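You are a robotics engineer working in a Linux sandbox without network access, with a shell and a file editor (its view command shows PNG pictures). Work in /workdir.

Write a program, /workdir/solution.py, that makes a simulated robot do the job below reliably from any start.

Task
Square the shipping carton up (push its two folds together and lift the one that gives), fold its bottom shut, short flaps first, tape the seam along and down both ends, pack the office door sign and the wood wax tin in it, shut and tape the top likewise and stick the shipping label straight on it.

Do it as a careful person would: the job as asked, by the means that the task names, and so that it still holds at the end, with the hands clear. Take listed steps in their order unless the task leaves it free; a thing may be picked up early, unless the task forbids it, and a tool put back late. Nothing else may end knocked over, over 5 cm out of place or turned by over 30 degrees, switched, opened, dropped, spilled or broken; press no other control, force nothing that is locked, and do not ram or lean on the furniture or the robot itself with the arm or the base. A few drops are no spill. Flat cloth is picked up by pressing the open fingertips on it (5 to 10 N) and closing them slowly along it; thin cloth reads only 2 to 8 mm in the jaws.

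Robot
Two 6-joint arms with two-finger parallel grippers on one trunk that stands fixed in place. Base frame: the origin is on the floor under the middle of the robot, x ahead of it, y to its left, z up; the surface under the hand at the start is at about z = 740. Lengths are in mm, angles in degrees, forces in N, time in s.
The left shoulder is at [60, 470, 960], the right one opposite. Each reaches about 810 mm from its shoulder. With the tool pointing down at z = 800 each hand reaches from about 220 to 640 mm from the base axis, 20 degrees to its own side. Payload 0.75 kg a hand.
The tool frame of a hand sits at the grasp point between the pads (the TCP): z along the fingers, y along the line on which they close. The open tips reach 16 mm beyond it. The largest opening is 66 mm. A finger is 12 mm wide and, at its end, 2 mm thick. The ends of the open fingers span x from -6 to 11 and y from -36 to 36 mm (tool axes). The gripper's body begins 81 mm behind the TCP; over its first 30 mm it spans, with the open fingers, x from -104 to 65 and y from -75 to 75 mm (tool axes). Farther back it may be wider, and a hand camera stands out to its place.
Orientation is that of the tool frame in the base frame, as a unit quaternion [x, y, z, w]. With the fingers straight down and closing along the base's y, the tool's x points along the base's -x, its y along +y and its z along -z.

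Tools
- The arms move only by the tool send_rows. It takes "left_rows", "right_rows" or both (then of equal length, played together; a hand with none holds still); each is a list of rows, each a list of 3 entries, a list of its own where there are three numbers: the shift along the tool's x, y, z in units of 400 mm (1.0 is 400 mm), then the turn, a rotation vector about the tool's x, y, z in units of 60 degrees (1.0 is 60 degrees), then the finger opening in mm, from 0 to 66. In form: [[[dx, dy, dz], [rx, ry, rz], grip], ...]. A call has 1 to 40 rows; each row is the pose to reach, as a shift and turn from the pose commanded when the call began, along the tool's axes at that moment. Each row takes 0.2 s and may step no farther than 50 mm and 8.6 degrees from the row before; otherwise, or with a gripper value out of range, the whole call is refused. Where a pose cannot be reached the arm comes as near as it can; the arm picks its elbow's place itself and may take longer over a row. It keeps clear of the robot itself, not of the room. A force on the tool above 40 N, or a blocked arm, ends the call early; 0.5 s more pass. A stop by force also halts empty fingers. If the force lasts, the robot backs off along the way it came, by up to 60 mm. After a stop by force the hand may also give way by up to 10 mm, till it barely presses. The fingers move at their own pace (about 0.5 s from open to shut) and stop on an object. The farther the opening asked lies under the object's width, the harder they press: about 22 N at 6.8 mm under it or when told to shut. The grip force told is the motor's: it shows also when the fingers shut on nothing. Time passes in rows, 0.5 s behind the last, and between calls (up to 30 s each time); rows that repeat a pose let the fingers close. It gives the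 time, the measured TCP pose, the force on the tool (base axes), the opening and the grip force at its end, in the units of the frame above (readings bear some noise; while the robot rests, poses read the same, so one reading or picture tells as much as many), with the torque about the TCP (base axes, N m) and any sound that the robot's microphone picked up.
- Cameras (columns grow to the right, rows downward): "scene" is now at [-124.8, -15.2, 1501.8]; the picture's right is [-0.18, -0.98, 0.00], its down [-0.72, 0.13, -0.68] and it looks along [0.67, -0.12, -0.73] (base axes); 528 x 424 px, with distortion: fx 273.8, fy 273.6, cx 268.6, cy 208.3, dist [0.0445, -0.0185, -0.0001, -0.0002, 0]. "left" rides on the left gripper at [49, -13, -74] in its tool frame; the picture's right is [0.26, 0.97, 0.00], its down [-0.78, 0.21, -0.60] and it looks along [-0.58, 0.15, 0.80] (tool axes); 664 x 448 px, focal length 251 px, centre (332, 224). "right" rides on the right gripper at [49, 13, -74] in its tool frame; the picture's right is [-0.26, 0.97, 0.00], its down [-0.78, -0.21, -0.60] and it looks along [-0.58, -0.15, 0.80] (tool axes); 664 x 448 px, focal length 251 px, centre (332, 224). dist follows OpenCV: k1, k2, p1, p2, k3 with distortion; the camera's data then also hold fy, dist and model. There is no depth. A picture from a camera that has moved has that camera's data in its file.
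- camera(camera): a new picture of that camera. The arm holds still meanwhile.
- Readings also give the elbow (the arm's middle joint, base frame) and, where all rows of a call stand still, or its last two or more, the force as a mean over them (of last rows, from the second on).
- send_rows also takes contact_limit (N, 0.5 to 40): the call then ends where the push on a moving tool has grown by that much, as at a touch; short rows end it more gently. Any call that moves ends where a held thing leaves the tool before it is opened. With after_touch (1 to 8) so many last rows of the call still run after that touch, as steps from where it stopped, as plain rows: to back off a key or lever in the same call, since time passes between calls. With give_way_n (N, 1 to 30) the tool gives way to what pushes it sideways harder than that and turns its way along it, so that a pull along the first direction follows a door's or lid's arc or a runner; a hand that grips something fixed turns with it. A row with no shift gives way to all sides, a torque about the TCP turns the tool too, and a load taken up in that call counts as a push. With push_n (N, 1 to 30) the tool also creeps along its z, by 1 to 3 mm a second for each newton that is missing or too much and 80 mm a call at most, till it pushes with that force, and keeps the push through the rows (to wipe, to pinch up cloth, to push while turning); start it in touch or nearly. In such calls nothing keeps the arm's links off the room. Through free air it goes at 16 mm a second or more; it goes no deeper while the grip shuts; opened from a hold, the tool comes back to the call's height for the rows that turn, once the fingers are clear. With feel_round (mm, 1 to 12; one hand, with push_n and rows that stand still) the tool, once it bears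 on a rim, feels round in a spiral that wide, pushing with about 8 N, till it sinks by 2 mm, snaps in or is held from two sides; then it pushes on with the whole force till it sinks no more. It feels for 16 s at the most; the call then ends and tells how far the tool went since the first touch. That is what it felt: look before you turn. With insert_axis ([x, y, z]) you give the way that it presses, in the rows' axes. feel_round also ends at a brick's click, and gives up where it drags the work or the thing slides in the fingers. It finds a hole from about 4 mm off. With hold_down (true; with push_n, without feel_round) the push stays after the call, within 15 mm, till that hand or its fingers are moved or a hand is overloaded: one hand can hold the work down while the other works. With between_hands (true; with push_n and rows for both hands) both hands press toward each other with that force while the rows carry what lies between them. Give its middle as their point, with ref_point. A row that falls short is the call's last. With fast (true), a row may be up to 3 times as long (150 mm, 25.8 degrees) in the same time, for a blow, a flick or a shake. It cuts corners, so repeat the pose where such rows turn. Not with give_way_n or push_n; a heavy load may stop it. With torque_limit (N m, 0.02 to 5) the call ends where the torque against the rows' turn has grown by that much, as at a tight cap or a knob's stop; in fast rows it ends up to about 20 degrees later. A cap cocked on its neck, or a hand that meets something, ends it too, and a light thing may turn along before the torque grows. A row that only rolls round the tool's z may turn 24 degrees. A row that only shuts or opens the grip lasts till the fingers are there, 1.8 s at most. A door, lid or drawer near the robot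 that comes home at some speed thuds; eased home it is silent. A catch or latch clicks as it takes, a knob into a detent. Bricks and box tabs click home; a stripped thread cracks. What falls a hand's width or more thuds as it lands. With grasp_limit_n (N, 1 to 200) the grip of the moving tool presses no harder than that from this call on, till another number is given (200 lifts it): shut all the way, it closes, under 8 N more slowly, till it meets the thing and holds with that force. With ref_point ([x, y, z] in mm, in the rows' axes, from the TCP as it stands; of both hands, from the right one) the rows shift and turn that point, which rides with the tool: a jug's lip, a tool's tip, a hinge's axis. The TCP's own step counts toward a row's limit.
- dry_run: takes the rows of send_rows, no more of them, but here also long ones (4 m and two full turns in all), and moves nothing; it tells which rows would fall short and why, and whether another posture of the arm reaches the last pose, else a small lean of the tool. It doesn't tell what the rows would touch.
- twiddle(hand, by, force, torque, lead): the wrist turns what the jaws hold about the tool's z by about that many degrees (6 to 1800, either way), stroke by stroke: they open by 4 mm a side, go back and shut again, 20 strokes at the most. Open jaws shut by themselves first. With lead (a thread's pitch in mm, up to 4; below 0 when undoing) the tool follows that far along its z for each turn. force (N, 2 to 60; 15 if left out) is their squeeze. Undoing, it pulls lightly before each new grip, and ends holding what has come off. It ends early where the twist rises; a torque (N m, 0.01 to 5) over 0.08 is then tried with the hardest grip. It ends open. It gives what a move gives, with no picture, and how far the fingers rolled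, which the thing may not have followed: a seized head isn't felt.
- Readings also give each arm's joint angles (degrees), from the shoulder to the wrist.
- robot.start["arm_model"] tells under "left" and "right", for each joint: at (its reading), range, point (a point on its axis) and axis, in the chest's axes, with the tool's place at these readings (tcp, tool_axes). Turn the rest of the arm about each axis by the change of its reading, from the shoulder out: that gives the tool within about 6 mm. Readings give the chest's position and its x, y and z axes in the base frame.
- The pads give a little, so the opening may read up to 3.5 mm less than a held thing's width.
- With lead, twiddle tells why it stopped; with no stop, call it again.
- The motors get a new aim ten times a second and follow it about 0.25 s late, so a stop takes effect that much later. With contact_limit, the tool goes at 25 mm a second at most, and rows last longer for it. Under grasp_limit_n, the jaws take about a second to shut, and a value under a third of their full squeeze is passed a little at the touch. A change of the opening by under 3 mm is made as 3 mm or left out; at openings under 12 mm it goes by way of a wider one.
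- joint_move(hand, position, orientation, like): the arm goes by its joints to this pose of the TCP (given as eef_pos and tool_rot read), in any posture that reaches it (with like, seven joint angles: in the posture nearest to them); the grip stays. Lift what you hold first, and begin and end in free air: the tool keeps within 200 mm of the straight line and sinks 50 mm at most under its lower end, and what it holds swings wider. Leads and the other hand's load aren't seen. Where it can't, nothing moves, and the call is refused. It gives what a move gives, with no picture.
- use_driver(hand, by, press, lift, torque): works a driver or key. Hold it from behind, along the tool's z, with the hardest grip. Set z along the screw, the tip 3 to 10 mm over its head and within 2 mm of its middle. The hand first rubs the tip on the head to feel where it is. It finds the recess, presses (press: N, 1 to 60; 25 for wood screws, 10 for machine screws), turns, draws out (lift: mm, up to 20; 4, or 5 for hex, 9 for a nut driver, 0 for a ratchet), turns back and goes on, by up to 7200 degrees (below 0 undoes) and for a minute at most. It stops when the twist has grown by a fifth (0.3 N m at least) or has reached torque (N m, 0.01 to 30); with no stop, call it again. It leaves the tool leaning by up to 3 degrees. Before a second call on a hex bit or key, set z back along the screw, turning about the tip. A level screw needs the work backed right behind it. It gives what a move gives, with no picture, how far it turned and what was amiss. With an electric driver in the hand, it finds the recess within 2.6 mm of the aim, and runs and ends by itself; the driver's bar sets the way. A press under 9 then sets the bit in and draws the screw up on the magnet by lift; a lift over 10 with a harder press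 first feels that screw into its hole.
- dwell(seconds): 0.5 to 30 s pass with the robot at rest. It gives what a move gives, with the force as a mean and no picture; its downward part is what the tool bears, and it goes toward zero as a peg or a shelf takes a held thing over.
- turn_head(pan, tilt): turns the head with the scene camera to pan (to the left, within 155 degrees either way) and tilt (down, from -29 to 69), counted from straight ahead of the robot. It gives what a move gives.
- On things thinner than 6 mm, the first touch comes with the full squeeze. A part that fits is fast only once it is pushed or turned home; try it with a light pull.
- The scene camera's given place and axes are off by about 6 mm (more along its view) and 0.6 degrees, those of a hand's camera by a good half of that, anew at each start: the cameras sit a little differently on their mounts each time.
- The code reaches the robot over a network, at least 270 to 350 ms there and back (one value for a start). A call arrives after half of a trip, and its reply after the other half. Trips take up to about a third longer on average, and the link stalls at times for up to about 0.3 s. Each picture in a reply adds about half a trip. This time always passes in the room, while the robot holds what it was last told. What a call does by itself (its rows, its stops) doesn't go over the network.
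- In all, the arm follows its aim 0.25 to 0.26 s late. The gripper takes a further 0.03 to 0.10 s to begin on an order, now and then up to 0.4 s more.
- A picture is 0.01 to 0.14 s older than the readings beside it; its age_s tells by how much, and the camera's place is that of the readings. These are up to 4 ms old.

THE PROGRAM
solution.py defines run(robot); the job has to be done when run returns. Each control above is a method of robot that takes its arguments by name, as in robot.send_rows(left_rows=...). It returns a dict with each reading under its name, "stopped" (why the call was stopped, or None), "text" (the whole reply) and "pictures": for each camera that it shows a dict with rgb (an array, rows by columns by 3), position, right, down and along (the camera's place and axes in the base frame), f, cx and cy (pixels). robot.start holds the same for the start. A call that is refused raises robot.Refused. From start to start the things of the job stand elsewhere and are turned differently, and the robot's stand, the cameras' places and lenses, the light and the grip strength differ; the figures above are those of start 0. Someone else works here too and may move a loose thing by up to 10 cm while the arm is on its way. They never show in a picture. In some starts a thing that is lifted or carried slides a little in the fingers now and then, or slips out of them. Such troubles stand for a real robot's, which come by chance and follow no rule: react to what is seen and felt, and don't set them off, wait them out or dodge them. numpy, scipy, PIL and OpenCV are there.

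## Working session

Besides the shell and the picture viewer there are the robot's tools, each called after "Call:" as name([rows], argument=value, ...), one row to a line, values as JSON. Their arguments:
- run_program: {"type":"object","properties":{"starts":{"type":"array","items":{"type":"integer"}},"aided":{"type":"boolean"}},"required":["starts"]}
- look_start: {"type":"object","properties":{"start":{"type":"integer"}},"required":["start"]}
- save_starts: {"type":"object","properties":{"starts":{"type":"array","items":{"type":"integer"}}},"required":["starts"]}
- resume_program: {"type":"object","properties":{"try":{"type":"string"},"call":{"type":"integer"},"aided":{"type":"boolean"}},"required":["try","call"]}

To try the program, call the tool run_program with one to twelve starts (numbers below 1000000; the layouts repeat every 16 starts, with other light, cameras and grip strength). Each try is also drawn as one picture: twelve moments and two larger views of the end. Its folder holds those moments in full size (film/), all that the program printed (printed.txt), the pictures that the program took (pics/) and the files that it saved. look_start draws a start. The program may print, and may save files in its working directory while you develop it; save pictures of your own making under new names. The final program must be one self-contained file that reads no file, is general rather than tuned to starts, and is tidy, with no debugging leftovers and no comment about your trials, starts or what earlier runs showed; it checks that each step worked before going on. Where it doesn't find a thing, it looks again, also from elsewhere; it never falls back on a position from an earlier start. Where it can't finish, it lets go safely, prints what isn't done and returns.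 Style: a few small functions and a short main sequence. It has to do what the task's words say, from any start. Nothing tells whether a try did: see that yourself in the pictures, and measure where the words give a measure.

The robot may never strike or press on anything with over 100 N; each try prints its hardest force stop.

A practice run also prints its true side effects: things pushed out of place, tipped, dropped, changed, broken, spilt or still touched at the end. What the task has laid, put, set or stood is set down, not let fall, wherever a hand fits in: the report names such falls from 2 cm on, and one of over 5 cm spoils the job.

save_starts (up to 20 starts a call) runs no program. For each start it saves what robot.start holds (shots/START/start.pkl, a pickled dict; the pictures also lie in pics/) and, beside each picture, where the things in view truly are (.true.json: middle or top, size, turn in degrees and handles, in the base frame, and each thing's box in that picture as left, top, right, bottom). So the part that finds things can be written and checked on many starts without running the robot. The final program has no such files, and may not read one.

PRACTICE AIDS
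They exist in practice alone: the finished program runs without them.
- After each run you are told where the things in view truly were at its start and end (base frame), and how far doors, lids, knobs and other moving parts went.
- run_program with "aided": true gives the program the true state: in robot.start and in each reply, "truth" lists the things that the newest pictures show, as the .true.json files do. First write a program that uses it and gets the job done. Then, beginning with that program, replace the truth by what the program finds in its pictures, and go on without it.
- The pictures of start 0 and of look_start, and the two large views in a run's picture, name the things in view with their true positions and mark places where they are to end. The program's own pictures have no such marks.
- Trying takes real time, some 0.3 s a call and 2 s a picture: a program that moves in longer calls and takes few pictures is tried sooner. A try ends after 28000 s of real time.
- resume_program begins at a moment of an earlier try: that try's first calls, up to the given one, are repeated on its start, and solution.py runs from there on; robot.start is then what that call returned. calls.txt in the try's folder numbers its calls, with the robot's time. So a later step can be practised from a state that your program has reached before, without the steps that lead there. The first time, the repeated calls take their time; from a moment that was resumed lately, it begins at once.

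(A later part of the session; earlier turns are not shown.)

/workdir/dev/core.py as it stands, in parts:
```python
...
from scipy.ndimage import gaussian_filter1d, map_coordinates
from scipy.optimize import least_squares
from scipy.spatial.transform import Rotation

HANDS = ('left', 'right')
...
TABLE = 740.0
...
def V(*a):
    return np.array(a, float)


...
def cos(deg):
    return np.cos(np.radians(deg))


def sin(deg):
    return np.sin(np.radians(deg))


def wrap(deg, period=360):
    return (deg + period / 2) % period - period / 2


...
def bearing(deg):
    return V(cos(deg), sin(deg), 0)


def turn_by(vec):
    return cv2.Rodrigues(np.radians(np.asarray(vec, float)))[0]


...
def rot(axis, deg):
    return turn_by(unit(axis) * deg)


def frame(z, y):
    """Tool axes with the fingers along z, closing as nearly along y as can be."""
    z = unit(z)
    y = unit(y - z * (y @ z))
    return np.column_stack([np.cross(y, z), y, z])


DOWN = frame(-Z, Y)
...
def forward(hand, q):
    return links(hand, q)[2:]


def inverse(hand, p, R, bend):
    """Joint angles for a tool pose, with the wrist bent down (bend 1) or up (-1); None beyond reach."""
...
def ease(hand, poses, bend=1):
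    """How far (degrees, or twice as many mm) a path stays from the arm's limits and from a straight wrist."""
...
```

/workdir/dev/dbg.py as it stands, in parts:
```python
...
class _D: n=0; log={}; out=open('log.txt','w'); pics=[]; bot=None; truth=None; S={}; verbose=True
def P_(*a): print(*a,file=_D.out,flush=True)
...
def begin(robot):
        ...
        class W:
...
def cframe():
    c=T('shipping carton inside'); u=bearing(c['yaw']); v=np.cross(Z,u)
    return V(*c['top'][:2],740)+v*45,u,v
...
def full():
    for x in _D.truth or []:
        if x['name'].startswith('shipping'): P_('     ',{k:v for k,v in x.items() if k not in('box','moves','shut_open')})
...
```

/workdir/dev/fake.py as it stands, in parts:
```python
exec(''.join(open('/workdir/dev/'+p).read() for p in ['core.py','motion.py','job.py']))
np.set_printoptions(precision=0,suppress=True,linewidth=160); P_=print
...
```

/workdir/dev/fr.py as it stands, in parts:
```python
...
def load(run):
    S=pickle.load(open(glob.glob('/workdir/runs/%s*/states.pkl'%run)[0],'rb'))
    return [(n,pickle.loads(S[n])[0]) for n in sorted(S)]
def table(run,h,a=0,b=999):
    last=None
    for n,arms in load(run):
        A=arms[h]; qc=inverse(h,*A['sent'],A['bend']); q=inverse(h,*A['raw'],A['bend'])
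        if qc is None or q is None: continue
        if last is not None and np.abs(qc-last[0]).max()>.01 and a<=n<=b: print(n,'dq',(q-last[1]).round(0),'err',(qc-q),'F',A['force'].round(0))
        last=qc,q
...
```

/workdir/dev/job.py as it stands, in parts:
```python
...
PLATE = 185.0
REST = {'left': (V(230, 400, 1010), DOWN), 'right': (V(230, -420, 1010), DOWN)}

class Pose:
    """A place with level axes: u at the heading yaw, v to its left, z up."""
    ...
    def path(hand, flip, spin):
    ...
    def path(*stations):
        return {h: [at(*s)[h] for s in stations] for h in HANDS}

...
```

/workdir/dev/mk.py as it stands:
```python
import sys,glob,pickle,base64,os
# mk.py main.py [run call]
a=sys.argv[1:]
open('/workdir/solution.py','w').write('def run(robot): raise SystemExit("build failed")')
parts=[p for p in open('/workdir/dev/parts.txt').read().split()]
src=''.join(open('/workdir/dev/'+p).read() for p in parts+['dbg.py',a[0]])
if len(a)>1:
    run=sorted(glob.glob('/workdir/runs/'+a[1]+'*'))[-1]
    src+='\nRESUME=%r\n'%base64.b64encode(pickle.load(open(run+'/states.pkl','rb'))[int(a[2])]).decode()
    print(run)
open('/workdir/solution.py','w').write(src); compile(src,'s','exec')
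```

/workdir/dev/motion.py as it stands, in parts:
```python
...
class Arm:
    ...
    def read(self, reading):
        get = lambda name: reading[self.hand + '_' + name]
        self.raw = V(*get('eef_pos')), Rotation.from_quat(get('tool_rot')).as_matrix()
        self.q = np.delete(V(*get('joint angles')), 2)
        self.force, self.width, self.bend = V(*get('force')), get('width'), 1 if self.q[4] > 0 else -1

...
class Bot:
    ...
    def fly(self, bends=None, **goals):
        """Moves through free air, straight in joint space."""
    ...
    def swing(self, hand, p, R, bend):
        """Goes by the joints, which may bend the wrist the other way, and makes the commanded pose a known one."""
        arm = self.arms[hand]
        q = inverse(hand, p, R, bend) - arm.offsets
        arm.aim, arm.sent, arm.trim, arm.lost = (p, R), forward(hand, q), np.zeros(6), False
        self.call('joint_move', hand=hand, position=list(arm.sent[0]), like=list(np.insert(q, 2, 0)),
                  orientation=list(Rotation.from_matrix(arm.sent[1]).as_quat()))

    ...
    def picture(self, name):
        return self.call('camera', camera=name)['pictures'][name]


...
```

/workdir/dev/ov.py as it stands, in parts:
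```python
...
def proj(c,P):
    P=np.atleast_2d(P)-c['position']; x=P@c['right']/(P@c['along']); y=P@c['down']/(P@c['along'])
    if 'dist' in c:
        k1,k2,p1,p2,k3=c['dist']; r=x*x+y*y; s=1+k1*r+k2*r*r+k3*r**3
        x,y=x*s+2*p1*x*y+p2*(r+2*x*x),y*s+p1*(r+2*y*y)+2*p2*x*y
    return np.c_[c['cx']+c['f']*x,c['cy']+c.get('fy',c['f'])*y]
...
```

View /tmp/m.png

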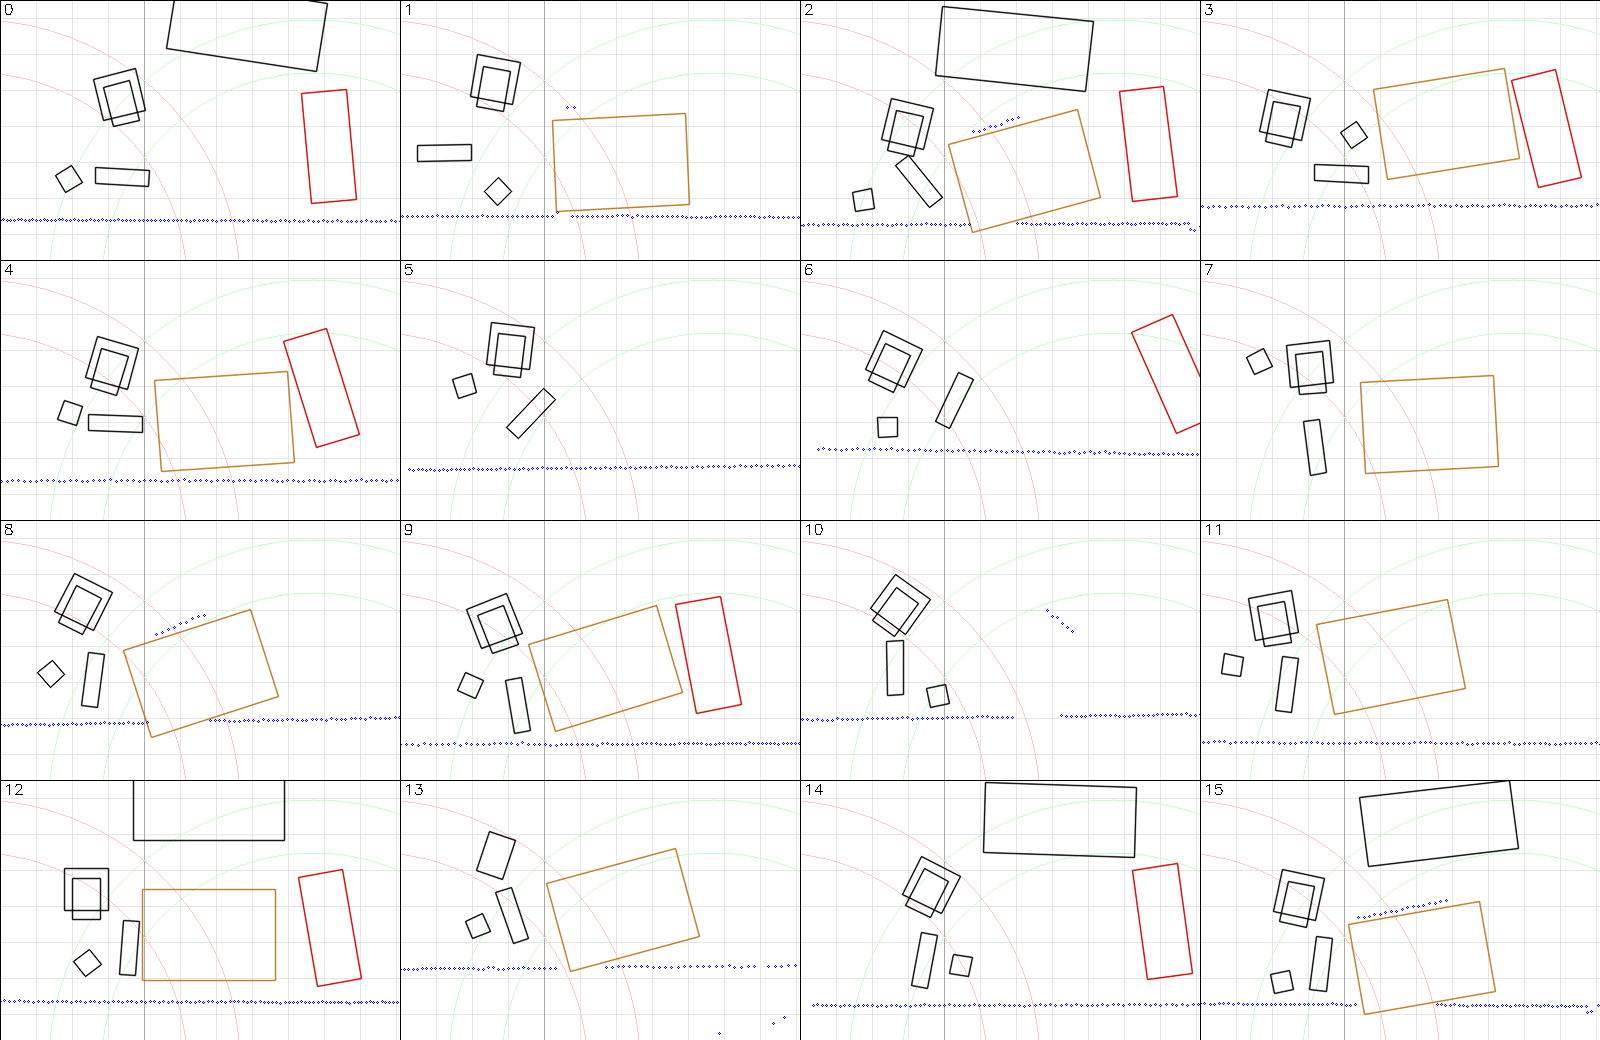

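View /tmp/n.png

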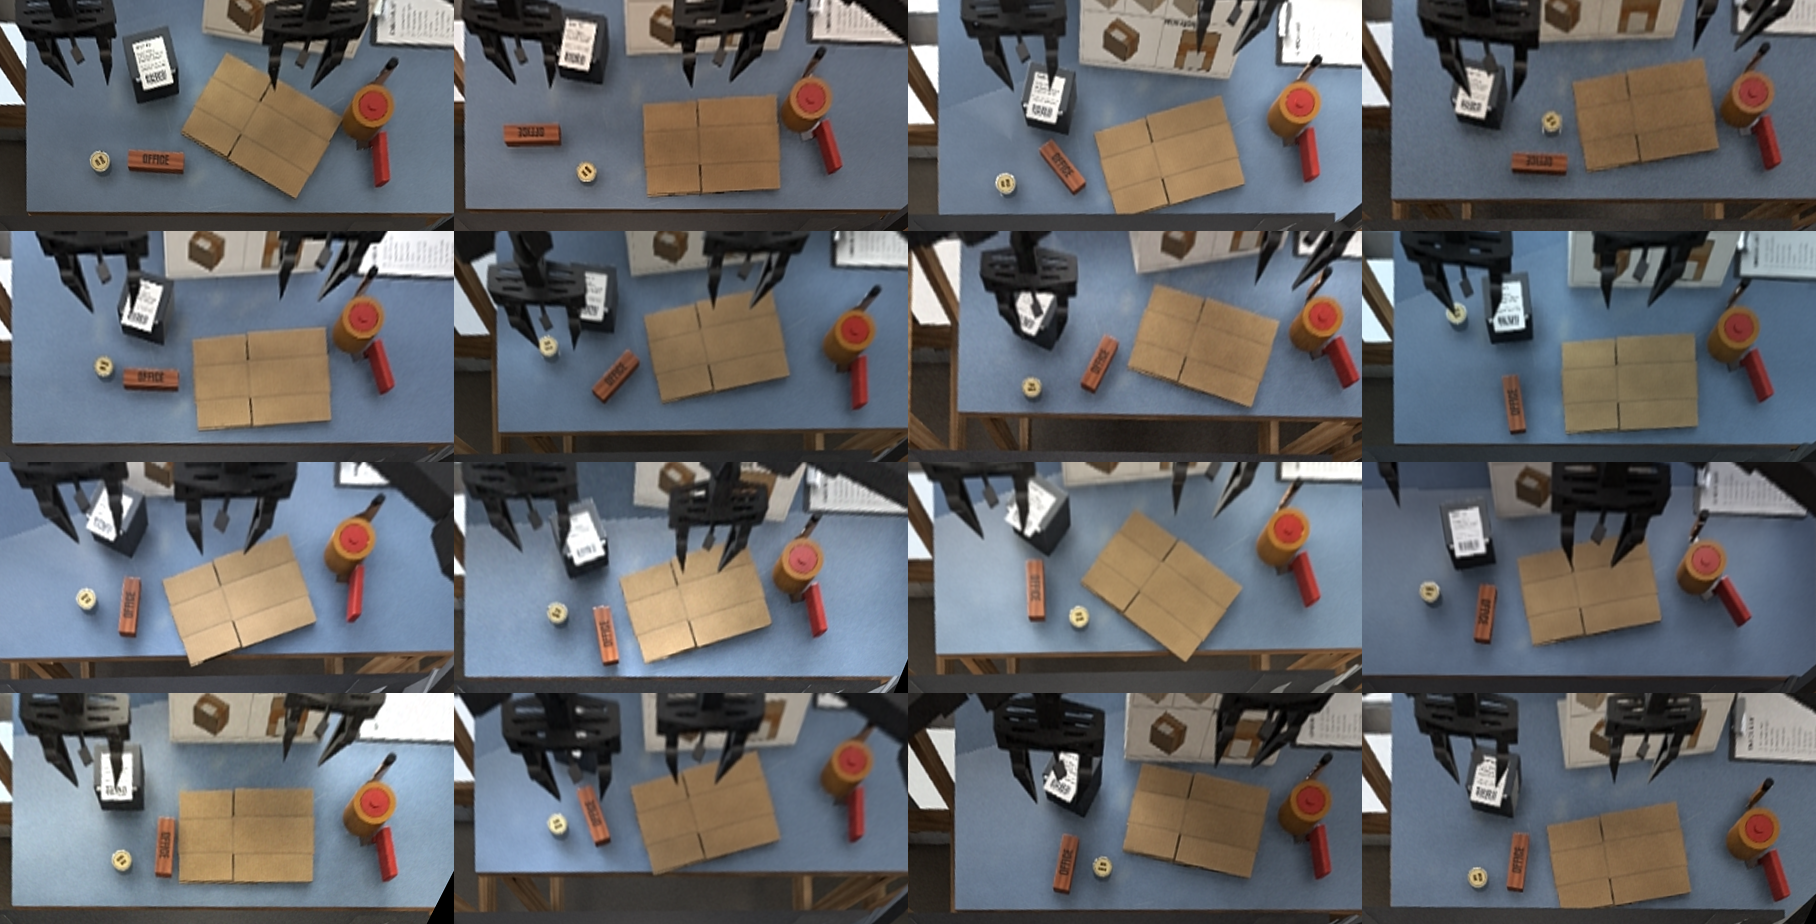

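Call:
save_starts(starts=[16,17,18,19,20,21,22,23,24,26,27,28,29,30,31,32,33,34,35,36])

```text
shots/16: start.pkl, pics/000_scene.true.json, pics/000_right.true.json, pics/000_left.true.json
shots/17: start.pkl, pics/000_scene.true.json, pics/000_right.true.json, pics/000_left.true.json
shots/18: start.pkl, pics/000_scene.true.json, pics/000_right.true.json, pics/000_left.true.json
shots/19: start.pkl, pics/000_scene.true.json, pics/000_right.true.json, pics/000_left.true.json
shots/20: start.pkl, pics/000_scene.true.json, pics/000_right.true.json, pics/000_left.true.json
shots/21: start.pkl, pics/000_scene.true.json, pics/000_right.true.json, pics/000_left.true.json
shots/22: start.pkl, pics/000_scene.true.json, pics/000_right.true.json, pics/000_left.true.json
shots/23: start.pkl, pics/000_scene.true.json, pics/000_right.true.json, pics/000_left.true.json
shots/24: start.pkl, pics/000_scene.true.json, pics/000_right.true.json, pics/000_left.true.json
shots/26: start.pkl, pics/000_scene.true.json, pics/000_right.true.json, pics/000_left.true.json
shots/27: start.pkl, pics/000_scene.true.json, pics/000_right.true.json, pics/000_left.true.json
shots/28: start.pkl, pics/000_scene.true.json, pics/000_right.true.json, pics/000_left.true.json
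shots/29: start.pkl, pics/000_scene.true.json, pics/000_right.true.json, pics/000_left.true.json
shots/30: start.pkl, pics/000_scene.true.json, pics/000_right.true.json, pics/000_left.true.json
shots/31: start.pkl, pics/000_scene.true.json, pics/000_right.true.json, pics/000_left.true.json
shots/32: start.pkl, pics/000_scene.true.json, pics/000_right.true.json, pics/000_left.true.json
shots/33: start.pkl, pics/000_scene.true.json, pics/000_right.true.json, pics/000_left.true.json
shots/34: start.pkl, pics/000_scene.true.json, pics/000_right.true.json, pics/000_left.true.json
shots/35: start.pkl, pics/000_scene.true.json, pics/000_right.true.json, pics/000_left.true.json
shots/36: start.pkl, pics/000_scene.true.json, pics/000_right.true.json, pics/000_left.true.json
```

```bash
cd /workdir; cat > /tmp/st.py <<'E'
import sys,glob,json,pickle,os; sys.path.insert(0,'dev'); from ov import *
exec(open('dev/core.py').read()); np.set_printoptions(precision=2,suppress=True,linewidth=170)
S={}; fk=[]; lens=[]
for d in sorted(glob.glob('shots/*'),key=lambda s:int(s[6:])):
    st=pickle.load(open(d+'/start.pkl','rb'))
    for h in HANDS:
        p,R=forward(h,np.delete(V(*st[h+'_joint angles']),2)); fk.append(p-st[h+'_eef_pos'])
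    lens.append([st['pictures'][n]['f'] for n in('scene','left','right')]+list(st['pictures']['left']['rgb'].shape[:2])+['dist' in st['pictures']['left']])
    th={}
    for f in glob.glob(d+'/pics/*.true.json'):
        for x in json.load(open(f))['things']: th[x['name']]=x
    for cam in ('scene','left','right'):
        c=load(d+'/pics/000_%s.png'%cam); I=cv2.GaussianBlur(c['rgb'].astype(np.float32),(0,0),.8); r,g,b=I.transpose(2,0,1)
        warm=(r-b)/(r+b+20); m=(warm<-.1)&(b>70)&(b<245); t=np.median(I[m],0)
        S.setdefault((cam!='scene','table'),[]).append([(t[0]-t[2])/(t[0]+t[2]+20),(t[0]-t[1])/(t[0]+t[1]+20),t.mean(),0,0,0])
        vis={x['name'] for x in json.load(open(d+'/pics/000_%s.true.json'%cam))['things']}
        for n,key,pts in (('shipping carton back wall','card',[(0,0,2)]),('office door sign','sign',[(60,0,12),(-60,0,12)]),('wood wax tin','tin',[(19,0,13),(-19,0,13),(0,19,13)]),('shipping label','label',[(32,0,0),(-32,0,0),(0,52,0)]),('red tape gun','handle',[(-90,-17,11)]),('red tape gun','roll',[(35,-40,25)]),('label feeder','feeder',[(52,0,37),(-52,0,37)])):
            if n in vis:
                x=th[n]; y=x.get('yaw',0); P=[V(*x['centre'])+bearing(y)*a+bearing(y+90)*bb+Z*z for a,bb,z in pts]; uv=proj(c,P).round().astype(int)
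                if uv.min()<0 or (uv>=I.shape[1::-1]).any() or (cam!='scene' and key!='card'): continue
                v=np.median(I[uv[:,1],uv[:,0]],0); w=v/t*V(105,130,162)
                if v.mean()>45: S.setdefault((cam!='scene',key),[]).append([(v[0]-v[2])/(v[0]+v[2]+20),(v[0]-v[1])/(v[0]+v[1]+20),v.mean(),(w[0]-w[2])/(w[0]+w[2]+20),(w[0]-w[1])/(w[0]+w[1]+20),w.mean()])
print(np.abs(fk).max(0),np.min(lens,0),np.max(lens,0))
for k,v in sorted(S.items()): print(k,len(v),'\n   ',np.percentile(v,4,0),np.median(v,0),np.percentile(v,96,0))
print(st['pictures']['scene'].keys(),st['pictures']['left'].keys())
E
python3 /tmp/st.py
```

```text
[0.79 0.85 0.98] [209.3 250.7 250.7 448.  664.    0. ] [273.8 250.7 250.7 448.  664.    0. ]
(False, 'card') 36 
    [  0.2    0.08  76.12   0.17   0.06 102.33] [  0.26   0.11 100.18   0.2    0.08 119.28] [  0.33   0.15 148.07   0.25   0.1  139.07]
(False, 'feeder') 28 
    [-0.09 -0.05 45.73 -0.13 -0.06 49.49] [-0.04 -0.01 72.71 -0.09 -0.04 82.42] [  0.03   0.03 117.24  -0.05  -0.02 108.71]
(False, 'handle') 13 
    [-0.03  0.01 62.31 -0.11 -0.03 65.89] [ 0.46  0.42 82.47  0.41  0.4  91.81] [  0.54   0.49 135.73   0.48   0.46 142.95]
(False, 'label') 31 
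    [-0.05 -0.03 61.98 -0.09 -0.05 71.25] [  0.01   0.   171.68  -0.05  -0.03 212.68] [  0.07   0.04 225.35  -0.02  -0.01 265.89]
(False, 'roll') 14 
    [-0.11 -0.06 71.2  -0.19 -0.09 90.02] [  0.26   0.13 106.74   0.21   0.1  118.35] [  0.54   0.3  153.85   0.5    0.26 162.17]
(False, 'sign') 36 
    [ 0.16  0.12 68.5   0.11  0.1  95.1 ] [  0.36   0.22  93.86   0.31   0.19 107.89] [  0.41   0.26 126.16   0.36   0.22 127.26]
(False, 'table') 36 
    [-0.17 -0.08 87.27  0.    0.    0.  ] [ -0.13  -0.06 108.2    0.     0.     0.  ] [ -0.1   -0.04 146.73   0.     0.     0.  ]
(False, 'tin') 36 
    [ -0.01  -0.06 105.32  -0.07  -0.08 129.9 ] [  0.12   0.04 145.3    0.06   0.   166.5 ] [  0.24   0.09 191.12   0.16   0.04 212.06]
(True, 'card') 46 
    [ 0.16  0.06 86.77   nan   nan   nan] [  0.25   0.1  124.35    nan    nan    nan] [  0.31   0.13 157.81    nan    nan    nan]
(True, 'table') 72 
    [nan nan nan  0.  0.  0.] [nan nan nan  0.  0.  0.] [nan nan nan  0.  0.  0.]
dict_keys(['position', 'right', 'down', 'along', 'f', 'cx', 'cy', 'fy', 'dist', 'model', 'age_s', 'rgb']) dict_keys(['position', 'right', 'down', 'along', 'f', 'cx', 'cy', 'age_s', 'rgb'])
numpy/_core/fromnumeric.py:3860: RuntimeWarning: Mean of empty slice.
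  return _methods._mean(a, axis=axis, dtype=dtype,
numpy/_core/_methods.py:136: RuntimeWarning: invalid value encountered in divide
  ret = um.true_divide(
```

```bash
cd /workdir; cat > dev/vision.py <<'E'


# ---------------------------------------------------------------- vision

class View:
    """A picture with the place and axes of its camera."""

    def __init__(self, picture):
        self.eye = V(*picture['position'])
        self.axes = np.column_stack([picture[name] for name in ('right', 'down', 'along')])
        self.focal, self.centre = V(picture['f'], picture.get('fy', picture['f'])), V(picture['cx'], picture['cy'])
        self.dist = picture.get('dist', np.zeros(5))
        r, g, b = cv2.GaussianBlur(picture['rgb'].astype(np.float32), (0, 0), .6).transpose(2, 0, 1)
        self.warm, self.red, self.light = warm, red, light = (r - b) / (r + b + 20), (r - g) / (r + g + 20), (r + g + b) / 3
        self.table = table = (warm < -.045) & (light > 35)
        usual = np.median(light[table]) if table.any() else 120
        white = (light > min(1.35 * usual, 225)) & (abs(warm) < .09)
        self.colours = {
            'card': (r - b, (warm > .07) & (red < .2), table),
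            'wood': (r - b, (warm > .12) & (red > .15) & (red < .33), table),
            'gun': (r - b, (warm > .2) & (red > .17), table),
            'red': (r - g, red > .55 * np.maximum(warm, .3) + .05, red < .55 * np.maximum(warm, .3) + .05),
            'lid': (g - b, (warm > .01) & (red < .085) & (light > .9 * usual), warm < .01),
            'paper': (light, white, ~white & (warm < .2)),
        }

    def sees(self, points):
        return (points - self.eye) @ self.axes

    def pixels(self, seen):
        xy = seen[..., :2] / np.maximum(seen[..., 2:], 1)
        r2 = np.minimum((xy ** 2).sum(-1, keepdims=True), 2.5)
        return self.centre + self.focal * xy * (1 + r2 * (self.dist[0] + r2 * (self.dist[1] + r2 * self.dist[4])))

    def sample(self, image, pixels):
        return map_coordinates(image.astype(np.float32), [pixels[..., 1], pixels[..., 0]], order=1)

    def at(self, image, points):
        return self.sample(image, self.pixels(self.sees(points)))

    def outline(self, solids):
        """Points on the outline of convex solids (camera axes), as weights of their corners, and the outward ways."""
        flat = [self.focal * s[:, :2] / np.maximum(s[:, 2:], 1) for s in solids]
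        starts = np.cumsum([0] + [len(s) for s in solids])
        hulls, samples, normals = [], [], []
        for s, xy, start in zip(solids, flat, starts):
            if s[:, 2].min() < 8:
                continue
            ring = cv2.convexHull(xy.astype(np.float32), returnPoints=False).ravel()
            sides = xy[np.roll(ring, -1)] - xy[ring]
            lengths = np.hypot(*sides.T)
            out = sides[:, ::-1] * V(1, -1) / np.maximum(lengths, 1e-6)[:, None]
            hulls.append((out, (out * xy[ring]).sum(1)))
            for i, j, length, n in zip(ring, np.roll(ring, -1), lengths, out):
                count = min(int(length / 2.5 + .7), 20)
                samples += [(start + i, start + j, (k + .5) / count) for k in range(count)]
                normals += [n] * count
        weights, normals = np.zeros((len(samples), starts[-1])), np.reshape(normals, (-1, 2))
        for row, (i, j, t) in zip(weights, samples):
            row[[i, j]] = 1 - t, t
        seen = weights @ np.vstack(solids)
        free = np.ones(len(seen), bool)
        for step in (.03, 3):
            probe = self.focal * seen[:, :2] / seen[:, 2:] + normals * step
            for out, limit in hulls:
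                free &= (probe @ out.T - limit).max(1) > 0
        return weights[free], normals[free]

    def edges(self, solids, colour, radius):
        """The outline's points for which the picture shows an edge nearby, their outward ways and the edges' pixels."""
        contrast, inside, outside = self.colours[colour]
        weights, normals = self.outline(solids)
        steps = np.arange(-radius - 3, radius + 3.1, .5)
        line = self.pixels(weights @ np.vstack(solids))[:, None] + normals[:, None] * steps[:, None]
        fall = -gaussian_filter1d(self.sample(contrast, line), 1.2, order=1)
        fits = (self.sample(inside, line[:, 2:-10]) > .5) & (self.sample(outside, line[:, 11:-1]) > .5)
        peak = (fall[:, 6:-6] >= fall[:, 5:-7]) & (fall[:, 6:-6] > fall[:, 7:-5])
        score = fall[:, 6:-6] * fits * peak / (1 + (steps[6:-6] / radius) ** 2)
        found = np.flatnonzero(score.max(1, initial=0) > 1)
        k = score[found].argmax(1) + 6
        before, top, after = (fall[found, k + i] for i in (-1, 0, 1))
        shift = (before - after) / (before - 2 * top + after) / 4
        return weights[found], normals[found], line[found, k] + normals[found] * shift[:, None]


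def refine(views, colour, seen, guess, spread, radii):
    """Fits the values x, known to lie about spread from the guess, so that the outlines seen(x) meet the edges.

    seen(x) gives the solids in each view's camera axes. Also returns the number of edge points met in each view.
    """
    x, spread = V(*guess), V(*spread)
    for radius in radii:
        marks = [view.edges(solids, colour, radius) for view, solids in zip(views, seen(x))]

        def offsets(x):
            return [((view.pixels(weights @ np.vstack(solids)) - pixels) * normals).sum(1)
                    for view, solids, (weights, normals, pixels) in zip(views, seen(x), marks)]

        error = np.concatenate(offsets(x))
        slopes = np.column_stack([np.concatenate(offsets(x + nudge / 100)) - error for nudge in np.diag(spread)]) * 100
        step = np.zeros(len(x))
        for scale in np.geomspace(radius, max(radius / 6, .5), 8):
            trusted = slopes.T / (1 + ((error + slopes @ step) / scale) ** 2) / max(scale, 1.5) ** 2
            step = -np.linalg.solve(trusted @ slopes + np.eye(len(x)), trusted @ error + (x - guess) / spread)
        x = x + step * spread
    return x, [int((abs(e) < 1).sum()) for e in offsets(x)]


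def search(view, colour, shape, guess, reach, turns, cell=3):
    """Where, within reach of the guess (x, y, yaw, ...), the shape best covers its colour, and how well (up to 1)."""
    _, inside, outside = view.colours[colour]
    corners = np.vstack(shape(guess))
    z = corners[:, 2].mean()

    def shadow(points):
        return (view.eye + (points - view.eye) * (z - view.eye[2]) / (points[:, 2:] - view.eye[2]))[:, :2] - guess[:2]

    size, far = int(np.hypot(*shadow(corners).T).max() / cell * 1.1) + 6, int(reach / cell)
    grid = np.arange(-size - far, size + far + 1) * cell
    xs, ys = np.meshgrid(guess[0] + grid, guess[1] + grid)
    score = view.at(inside * 1. - outside, np.dstack([xs, ys, np.full(xs.shape, z)]))
    best = -1, guess
    for turn in turns:
        x = V(*guess[:2], guess[2] + turn, *guess[3:])
        mask = np.zeros((2 * size + 1,) * 2, np.float32)
        for solid in shape(x):
            cv2.fillConvexPoly(mask, cv2.convexHull((shadow(solid) / cell + size).round().astype(np.int32)), 1)
        stencil = 2 * mask - cv2.dilate(mask, np.ones((9, 9)))
        _, match, _, place = cv2.minMaxLoc(cv2.matchTemplate(score, stencil / abs(stencil).sum(), cv2.TM_CCORR))
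        x[:2] += (V(*place) - far) * cell
        best = max(best, (match, x), key=lambda option: option[0])
    return best


# ---------------------------------------------------------------- shapes

def block(origin, *spans):
    """The corners of a block, given as (axis, from, to) three times."""
    (a, *da), (b, *db), (c, *dc) = spans
    return np.array([origin + a * i + b * j + c * k for i in da for j in db for k in dc])


def drum(centre, radius, *heights):
    ring = np.array([bearing(a) for a in range(0, 360, 15)]) * radius * 1.005
    return np.vstack([centre + ring + Z * z for z in heights])


def carton(shear, upper, lower):
    """Walls and flaps about the carton's middle: x along its length, z along its tube.

    The flaps' angles count inward, in the order: at -y, +x, +y, -x.
    """
    long, short = X * 110, bearing(shear) * 75
    folds = [-long - short, long - short, long + short, short - long]
    solids = []
    for k in range(4):
        middle, half = (folds[k] + folds[k - 3]) / 2, (110, 75)[k % 2]
        along = (folds[k - 3] - middle) / half
        out = V(along[1], -along[0], 0)
        solids.append(block(middle, (along, -half, half), (out, 0, 4), (Z, -50.5, 50.5)))
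        for up, angle in ((Z, upper[k]), (-Z, lower[k])):
            way, face = up * cos(angle) - out * sin(angle), out * cos(angle) + up * sin(angle)
            solids.append(block(middle + out * 2 + up * (50.5, 46.8)[k % 2], (along, 3 - half, half - 3), (way, 0, 76), (face, -2, 2)))
    return solids


def placed(solids, x, z=TABLE):
    return [solid @ rot(Z, x[2]).T + V(x[0], x[1], z) for solid in solids]


def lying(x):
    """The carton on a long wall: that wall's middle and yaw, the shear and maybe eight flap angles."""
    shear, flaps = x[3], x[4:] if len(x) > 4 else np.zeros(8)
    centre = V(75 * cos(shear), 0, 4 + 75 * sin(shear))
    return placed([solid @ rot(X, 90).T + centre for solid in carton(shear, flaps[:4], flaps[4:])], x)


def flat_carton(x):
    return lying(V(*x[:3], 2))


def inverted(x):
    """The carton standing on its open flaps: middle, yaw, shear, the upper and the lower flaps' angles."""
    return placed(carton(x[3], x[4:8], x[8:12]), x, TABLE + 126.5)


def upright(x):
    """The carton on its shut bottom: middle, yaw, shear and the top flaps' angles."""
    return placed(carton(x[3], x[4:8], [90] * 4), x, TABLE + 52.5)


def sign_shape(x):
    return placed([block(0, (X, -75, 75), (Y, -22.5, 22.5), (Z, 0, 24))], x)


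def tin_shape(x):
    return placed([drum(0, 24, 26)], x)


def gun_shape(x):
    return placed([drum(V(35, 7.5, 0), 55, 5, 53), block(0, (X, -153.5, -28), (Y, -28, -6), (Z, 12, 46))], x)


def label_shape(x, z=TABLE + 75):
    return placed([block(0, (X, -57, 57), (Y, -38, 38), (Z, 0, .2))], x, z)
E
python3 - <<'E'
s=open('/workdir/dev/core.py').read().replace("from scipy.optimize import least_squares\n","")
open('/workdir/dev/core.py','w').write(s)
E
cat > dev/vt.py <<'E'
import sys,glob,json,pickle,os,time; sys.path.insert(0,'/workdir/dev')
exec(''.join(open('/workdir/dev/'+p).read() for p in ['core.py','vision.py']))
np.set_printoptions(precision=1,suppress=True,linewidth=170)
def draw(view,rgb,solids,colour,s=4,radius=3,im=None):
    S=[view.sees(q) for q in solids]; w,n=view.outline(S); P=view.pixels(w@np.vstack(S)); e=view.edges(S,colour,radius)[2]
    if not len(P): return np.zeros((10,10,3),np.uint8)
    a=np.clip(P.min(0)-10,0,V(*rgb.shape[1::-1])-20).astype(int); b=np.clip(P.max(0)+10,a+10,rgb.shape[1::-1]).astype(int)
    s=s/max(b-a) if s>20 else s
    im=cv2.resize(np.ascontiguousarray(rgb[a[1]:b[1],a[0]:b[0],::-1]),None,fx=s,fy=s,interpolation=cv2.INTER_CUBIC)
    for pts,col in((P,(0,255,0)),(e,(255,0,255))):
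        for p in pts: cv2.circle(im,tuple(((p-a+.5)*s-.5).round().astype(int).tolist()),1 if col[0]==0 else 0,col,-1)
    return im
def mont(ims,cols,f='/tmp/m.png'):
    h=max(i.shape[0] for i in ims); w=max(i.shape[1] for i in ims); W=np.zeros((h*((len(ims)+cols-1)//cols),w*cols,3),np.uint8)
    for k,i in enumerate(ims): W[k//cols*h:k//cols*h+i.shape[0],k%cols*w:k%cols*w+i.shape[1]]=i
    cv2.imwrite(f,W)
def truths(d):
    th={}
    for f in glob.glob(d+'/pics/000*.true.json'):
        for x in json.load(open(f))['things']: th[x['name']]=x
    return th
def tflat_(th):
    c=th['shipping carton inside']; return V(*(V(*c['top'])+bearing(c['yaw']+90)*45)[:2],c['yaw'])
E
cat > /tmp/t1.py <<'E'
exec(open('/workdir/dev/vt.py').read())
ims=[]; E={}
for d in sorted(glob.glob('shots/*'),key=lambda s:int(s[6:])):
    st=pickle.load(open(d+'/start.pkl','rb')); th=truths(d); v=View(st['pictures']['scene']); out=d[6:]; t0=time.time()
    tp=lambda n,o=0:V(*th[n]['centre'][:2],th[n]['yaw']+o) if n in th else None
    f=None
    for name,col,shape,guess,reach,turns,true,per in (('flat','card',flat_carton,(450,-120,-90),260,range(-60,61,4),tflat_(th) if 'shipping carton inside' in th else None,360),('sign','wood',sign_shape,(420,150,0),260,range(0,180,6),tp('office door sign'),180),('tin','lid',tin_shape,(420,150,0),260,[0],tp('wood wax tin'),1),
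        ('gun','gun',gun_shape,(480,-520,10),200,range(-50,51,4),tp('red tape gun'),360),('label','paper',label_shape,(580,130,0),140,range(-60,61,5),tp('shipping label',90),360)):
        m,x=search(v,col,shape,V(*guess),reach,turns)
        x,n=refine([v],col,lambda x:[[v.sees(s) for s in shape(x)]],x,(15,15,8),(4,3,2,2))
        if true is None: continue
        e=x-true; e[2]=wrap(e[2],per)
        if name=='flat': f=e*V(1,1,0)
        E.setdefault(name,[]).append(np.r_[e-(f if name!='flat' and f is not None else 0),m,n])
        if abs(e).max()>18: print(d,name,m,e,n)
        if int(d[6:])<4: ims.append(draw(v,st['pictures']['scene']['rgb'],shape(x),col,330))
print(time.time()-t0)
for k,e in E.items():
    with np.printoptions(precision=2): print(k,len(e),np.median(e,0),np.percentile(e,8,0),np.percentile(e,92,0))
mont(ims,5)
E
python3 /tmp/t1.py
```

```text
shots/1 label 0.8077590465545654 [18.2  4.2  0.3] [28]
shots/5 label -0.0731821060180664 [-143.  -68.   42.] [0]
shots/6 gun 0.7349578142166138 [-25.6  11.9   1.3] [41]
shots/10 flat 0.884021520614624 [20.6  6.4  0.4] [98]
shots/10 sign 0.6318950653076172 [21.1 10.   1.1] [30]
shots/10 label 0.5681463479995728 [18.8 10.4  0.7] [26]
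shots/11 label 0.1515151709318161 [-106. -194.  -70.] [0]
shots/13 flat 0.8781484961509705 [-2.6 23.3 -0.1] [84]
shots/13 sign 0.7828432321548462 [-1.1 23.6  0.3] [29]
shots/13 tin 0.8955761790275574 [-3.5 23.1  0. ] [24]
shots/13 label 0.10052844882011414 [-198.  -36.   48.] [0]
shots/17 tin 0.4023842215538025 [ 325.7 -136.2    0. ] [11]
shots/24 label 0.16653642058372498 [ 119. -145.   72.] [0]
shots/29 label 0.12730136513710022 [-198.  -57.   53.] [0]
shots/30 flat 0.9032851457595825 [ 9.9 20.1 -0.7] [81]
shots/33 label 0.40811687707901 [-12.7 -12.3 -20.8] [10]
shots/36 gun 0.6664391160011292 [-9.4 21.8 -1.5] [28]
0.34242677688598633
flat 36 [ 2.25  0.76 -0.17  0.9  97.  ] [-10.99  -6.92  -0.7    0.87  63.2 ] [ 10.91  16.02   1.09   0.92 115.4 ]
sign 36 [ 1.05  0.45  0.47  0.75 29.5 ] [-2.48 -5.25 -1.07  0.62 21.8 ] [ 7.03  3.47  1.72  0.79 37.2 ]
tin 36 [-1.19 -0.23 -0.    0.83 24.  ] [-6.18 -5.18 -0.01  0.52  6.4 ] [ 4.22  4.46  0.01  0.89 24.  ]
gun 14 [ 2.18  2.52  0.28  0.73 41.5 ] [-2.08 -0.62 -1.1   0.67 28.04] [ 6.98  6.17  0.69  0.76 51.88]
label 36 [-1.78  0.71  0.12  0.58 24.5 ] [-110.47  -64.58   -1.98    0.11    0.  ] [ 3.08  4.83 43.2   0.81 34.2 ]
```

View /tmp/m.png

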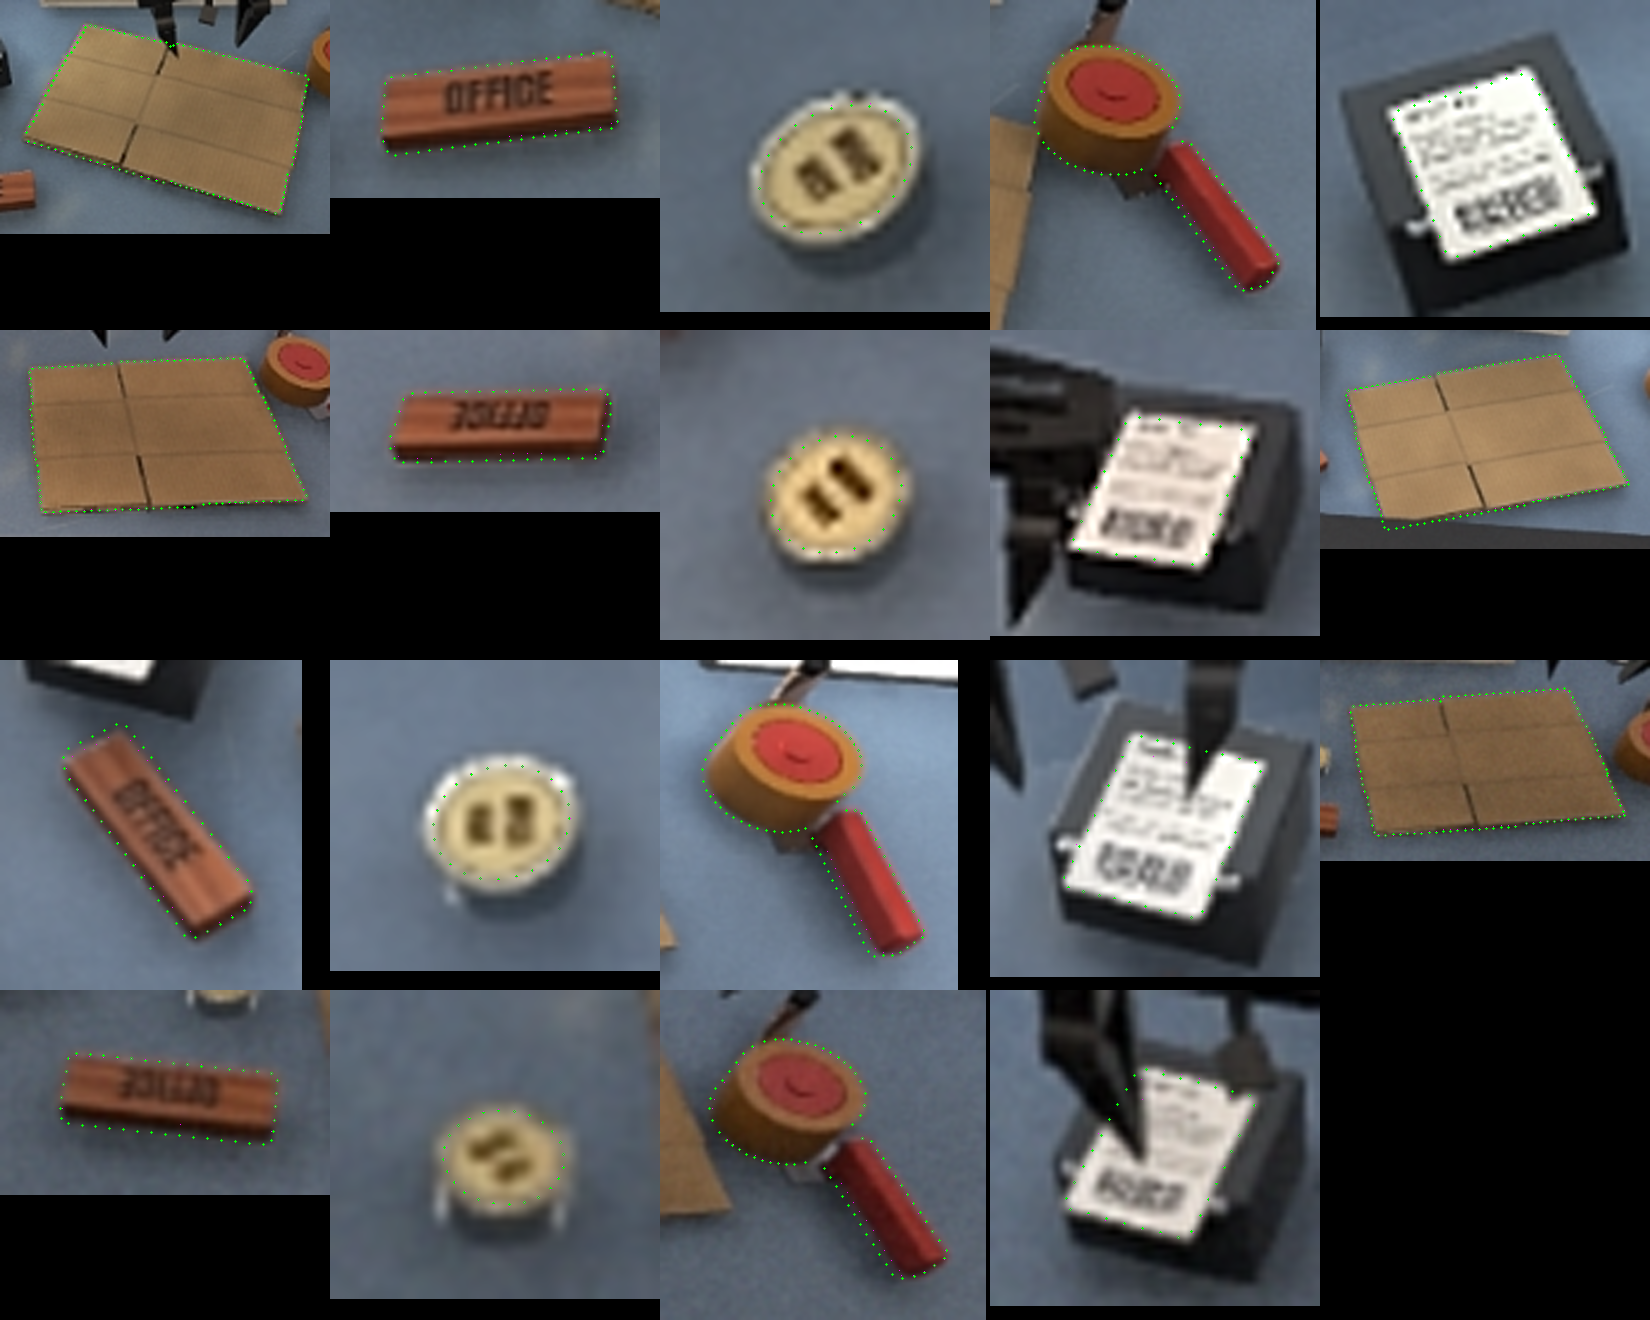

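```bash
cd /workdir; python3 - <<'E'
s=open('dev/vision.py').read()
a=s.index("        r, g, b = cv2.Gauss"); b=s.index("        self.colours = {")
s=s[:a]+'''        rgb = cv2.GaussianBlur(picture['rgb'].astype(np.float32), (0, 0), .6)
        blue = rgb[(rgb[..., 2] > rgb[..., 0] * 1.1 + 3) & (rgb[..., 2] > 60) & (rgb[..., 2] < 235)]
        usual = np.median(blue, 0) if len(blue) > 3000 else TABLE_TINT * 120
        r, g, b = (rgb * np.clip(TABLE_TINT * usual.mean() / usual, .92, 1.08)).astype(np.float32).transpose(2, 0, 1)
        warm, red, light = (r - b) / (r + b + 20), (r - g) / (r + g + 20), (r + g + b) / 3
        self.warm, self.light = warm, light
        self.table = table = (warm < -.05) & (light > 35)
        white = (light > min(1.35 * usual.mean(), 225)) & (abs(warm) < .09)
'''+s[b:]
s=s.replace("(light > .9 * usual)","(light > .9 * usual.mean())").replace("class View:","TABLE_TINT = V(.865, .985, 1.15)\n\n\nclass View:")
s+='''

# ---------------------------------------------------------------- calibration

SURVEY = {'left': [(300, 230, 930), (430, 120, 1000), (270, 60, 1040), (400, 10, 900),
                   (450, 200, 920), (330, -40, 960), (260, 130, 900), (380, 90, 1060)],
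          'right': [(300, -130, 930), (450, -250, 1000), (280, -330, 1040), (440, -440, 900),
                    (420, -150, 920), (330, -420, 960), (250, -230, 900), (420, -300, 1060)]}


def survey_pose(hand, k, target):
    """A pose from which the hand's camera sees the target past the fingers, rolled further for each k."""
    p = V(*SURVEY[hand][k])
    q = inverse(hand, p, frame(target - p, Y), 1)
    if q is None:
        return None
    R = forward(hand, V(*q[:5], 42 * k - 147))[1] @ rot(Y, 12)
    return (p, R, 0) if ease(hand, [(p, R)]) > 6 else None


def nudged(eye, axes, by):
    return eye + axes @ by[:3], axes @ turn_by(by[3:])


def hand_camera(hand, q, mount, offsets, error):
    """Where a hand's camera truly is, at the joint readings q."""
    p, R = forward(hand, q + offsets)
    return nudged(p + R @ mount[0], R @ mount[1], error)


def solve_errors(scene, shots, flat):
    """The flat carton's place, the scene camera's error, and each arm's joint offsets and camera error."""
    def seen(x):
        solids = flat_carton(x)
        cameras = [nudged(scene.eye, scene.axes, x[3:9])]
        cameras += [hand_camera(hand, q, mount, *x[9:].reshape(2, 2, 6)[HANDS.index(hand)]) for _, hand, q, mount in shots]
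        return [[(solid - eye) @ axes for solid in solids] for eye, axes in cameras]

    spread = [30, 30, 3] + [6, 6, 9, .6, .6, .6] + [1.2, 1.2, 1.5, 2.5, 2.5, 3.5, 3, 3, 4, .4, .4, .4] * 2
    return refine([scene] + [shot[0] for shot in shots], 'card', seen, np.r_[flat, np.zeros(30)], spread, (50, 35, 20, 10, 5, 3, 2))
'''
open('dev/vision.py','w').write(s)
s=open('dev/job.py').read()
s=s.replace("REST = {'left': (V(230, 400, 1010), DOWN), 'right': (V(230, -420, 1010), DOWN)}","REST = {'left': (V(220, 430, 1010), DOWN), 'right': (V(210, -490, 1010), DOWN)}")
open('dev/job.py','w').write(s)
E
echo "core.py motion.py vision.py job.py" > dev/parts.txt
python3 /tmp/t1.py | tail -12
cat > /tmp/t2.py <<'E'
exec(open('/workdir/dev/vt.py').read())
for t in ((360,-130),(440,-220),(550,-320),(520,-150),(380,-320)):
  for h in HANDS:
    P=[survey_pose(h,k,V(*t,745)) for k in range(8)]
    print(t,h,[None if p is None else int(inverse(h,*p[:2],1)[4]) for p in P],[None if p is None else int(inverse(h,*p[:2],1)[3]) for p in P])
E
python3 /tmp/t2.py
cat > dev/m2.py <<'E'
def run(robot):
    b=begin(robot); rest={h:(*REST[h],0) for h in HANDS}
    b.fly(**rest); pic=b.picture('scene'); scene=View(pic)
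    m,flat=search(scene,'card',flat_carton,V(450,-120,-90),260,range(-60,61,4)); P_(m,flat)
    for k in range(8):
        goals={h:survey_pose(h,k,Pose(*flat)(75)) for h in HANDS}; goals={h:g for h,g in goals.items() if g}
        b.fly(**goals)
        for h in goals: b.picture(h)
    b.fly(**rest); b.picture('scene')
E
python3 dev/mk.py m2.py
```

```text
shots/13 label 0.10360145568847656 [-198.  -36.   48.] [0]
shots/17 tin 0.4043639004230499 [ 325.7 -136.2    0. ] [11]
shots/29 label 0.11790577322244644 [-198.  -57.   53.] [0]
shots/30 flat 0.9019452929496765 [10.  20.3 -0.7] [78]
shots/33 label 0.40767884254455566 [-13.2 -13.8 -20.7] [9]
shots/36 gun 0.6687262058258057 [-9.4 20.9 -1.9] [29]
0.3478431701660156
flat 36 [ 2.01  0.77 -0.23  0.9  98.5 ] [-10.83  -6.93  -0.69   0.87  63.8 ] [ 10.87  16.27   1.1    0.92 118.6 ]
sign 36 [ 1.    0.49  0.58  0.76 32.  ] [-3.33 -5.46 -1.15  0.65 23.2 ] [ 5.6   3.31  1.84  0.79 39.2 ]
tin 36 [-0.8  -0.21 -0.    0.85 24.  ] [-5.71 -5.81 -0.01  0.53 17.4 ] [ 3.59  4.14  0.01  0.89 24.  ]
gun 14 [ 2.07  1.84  0.13  0.74 45.  ] [-1.43 -1.28 -1.13  0.67 29.24] [ 7.    5.27  0.76  0.76 49.  ]
label 36 [-1.7   0.75  0.12  0.58 24.5 ] [-11.34 -23.89  -5.02   0.1    5.6 ] [ 3.42  4.97  8.3   0.82 34.2 ]
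(360, -130) left [41, 70, 53, 73, 88, 67, None, 54] [77, 33, -15, 41, 69, 17, None, 41]
(360, -130) right [45, 90, 70, 107, 106, 84, 19, 79] [-30, 17, 20, 46, 20, 59, -18, 36]
(440, -220) left [40, 53, 36, 44, 79, 35, 43, 34] [92, 41, -36, 75, 83, 15, -156, 54]
(440, -220) right [67, 79, 61, 92, 108, 69, 52, 68] [-48, -5, -16, 47, -15, 65, -53, 20]
(550, -320) left [40, 39, 29, 44, 74, 26, 52, 17] [108, 51, -87, 134, 100, -48, -147, 83]
(550, -320) right [80, 69, 70, 57, 107, 43, 74, 57] [-58, -39, -53, 61, -43, 78, -53, -5]
(520, -150) left [27, 38, 47, 20, 67, 53, 43, 27] [106, 23, -60, -162, 92, -27, -120, 35]
(520, -150) right [49, 52, 49, 86, 64, 71, 52, 49] [-71, -1, -15, 61, -24, 79, -75, 33]
(380, -320) left [51, 62, 34, 61, 86, 33, None, 41] [87, 51, 9, 81, 82, 86, None, 68]
(380, -320) right [94, 108, 77, 100, None, 66, 72, 89] [-37, -15, -23, 28, None, 42, -33, 6]
```

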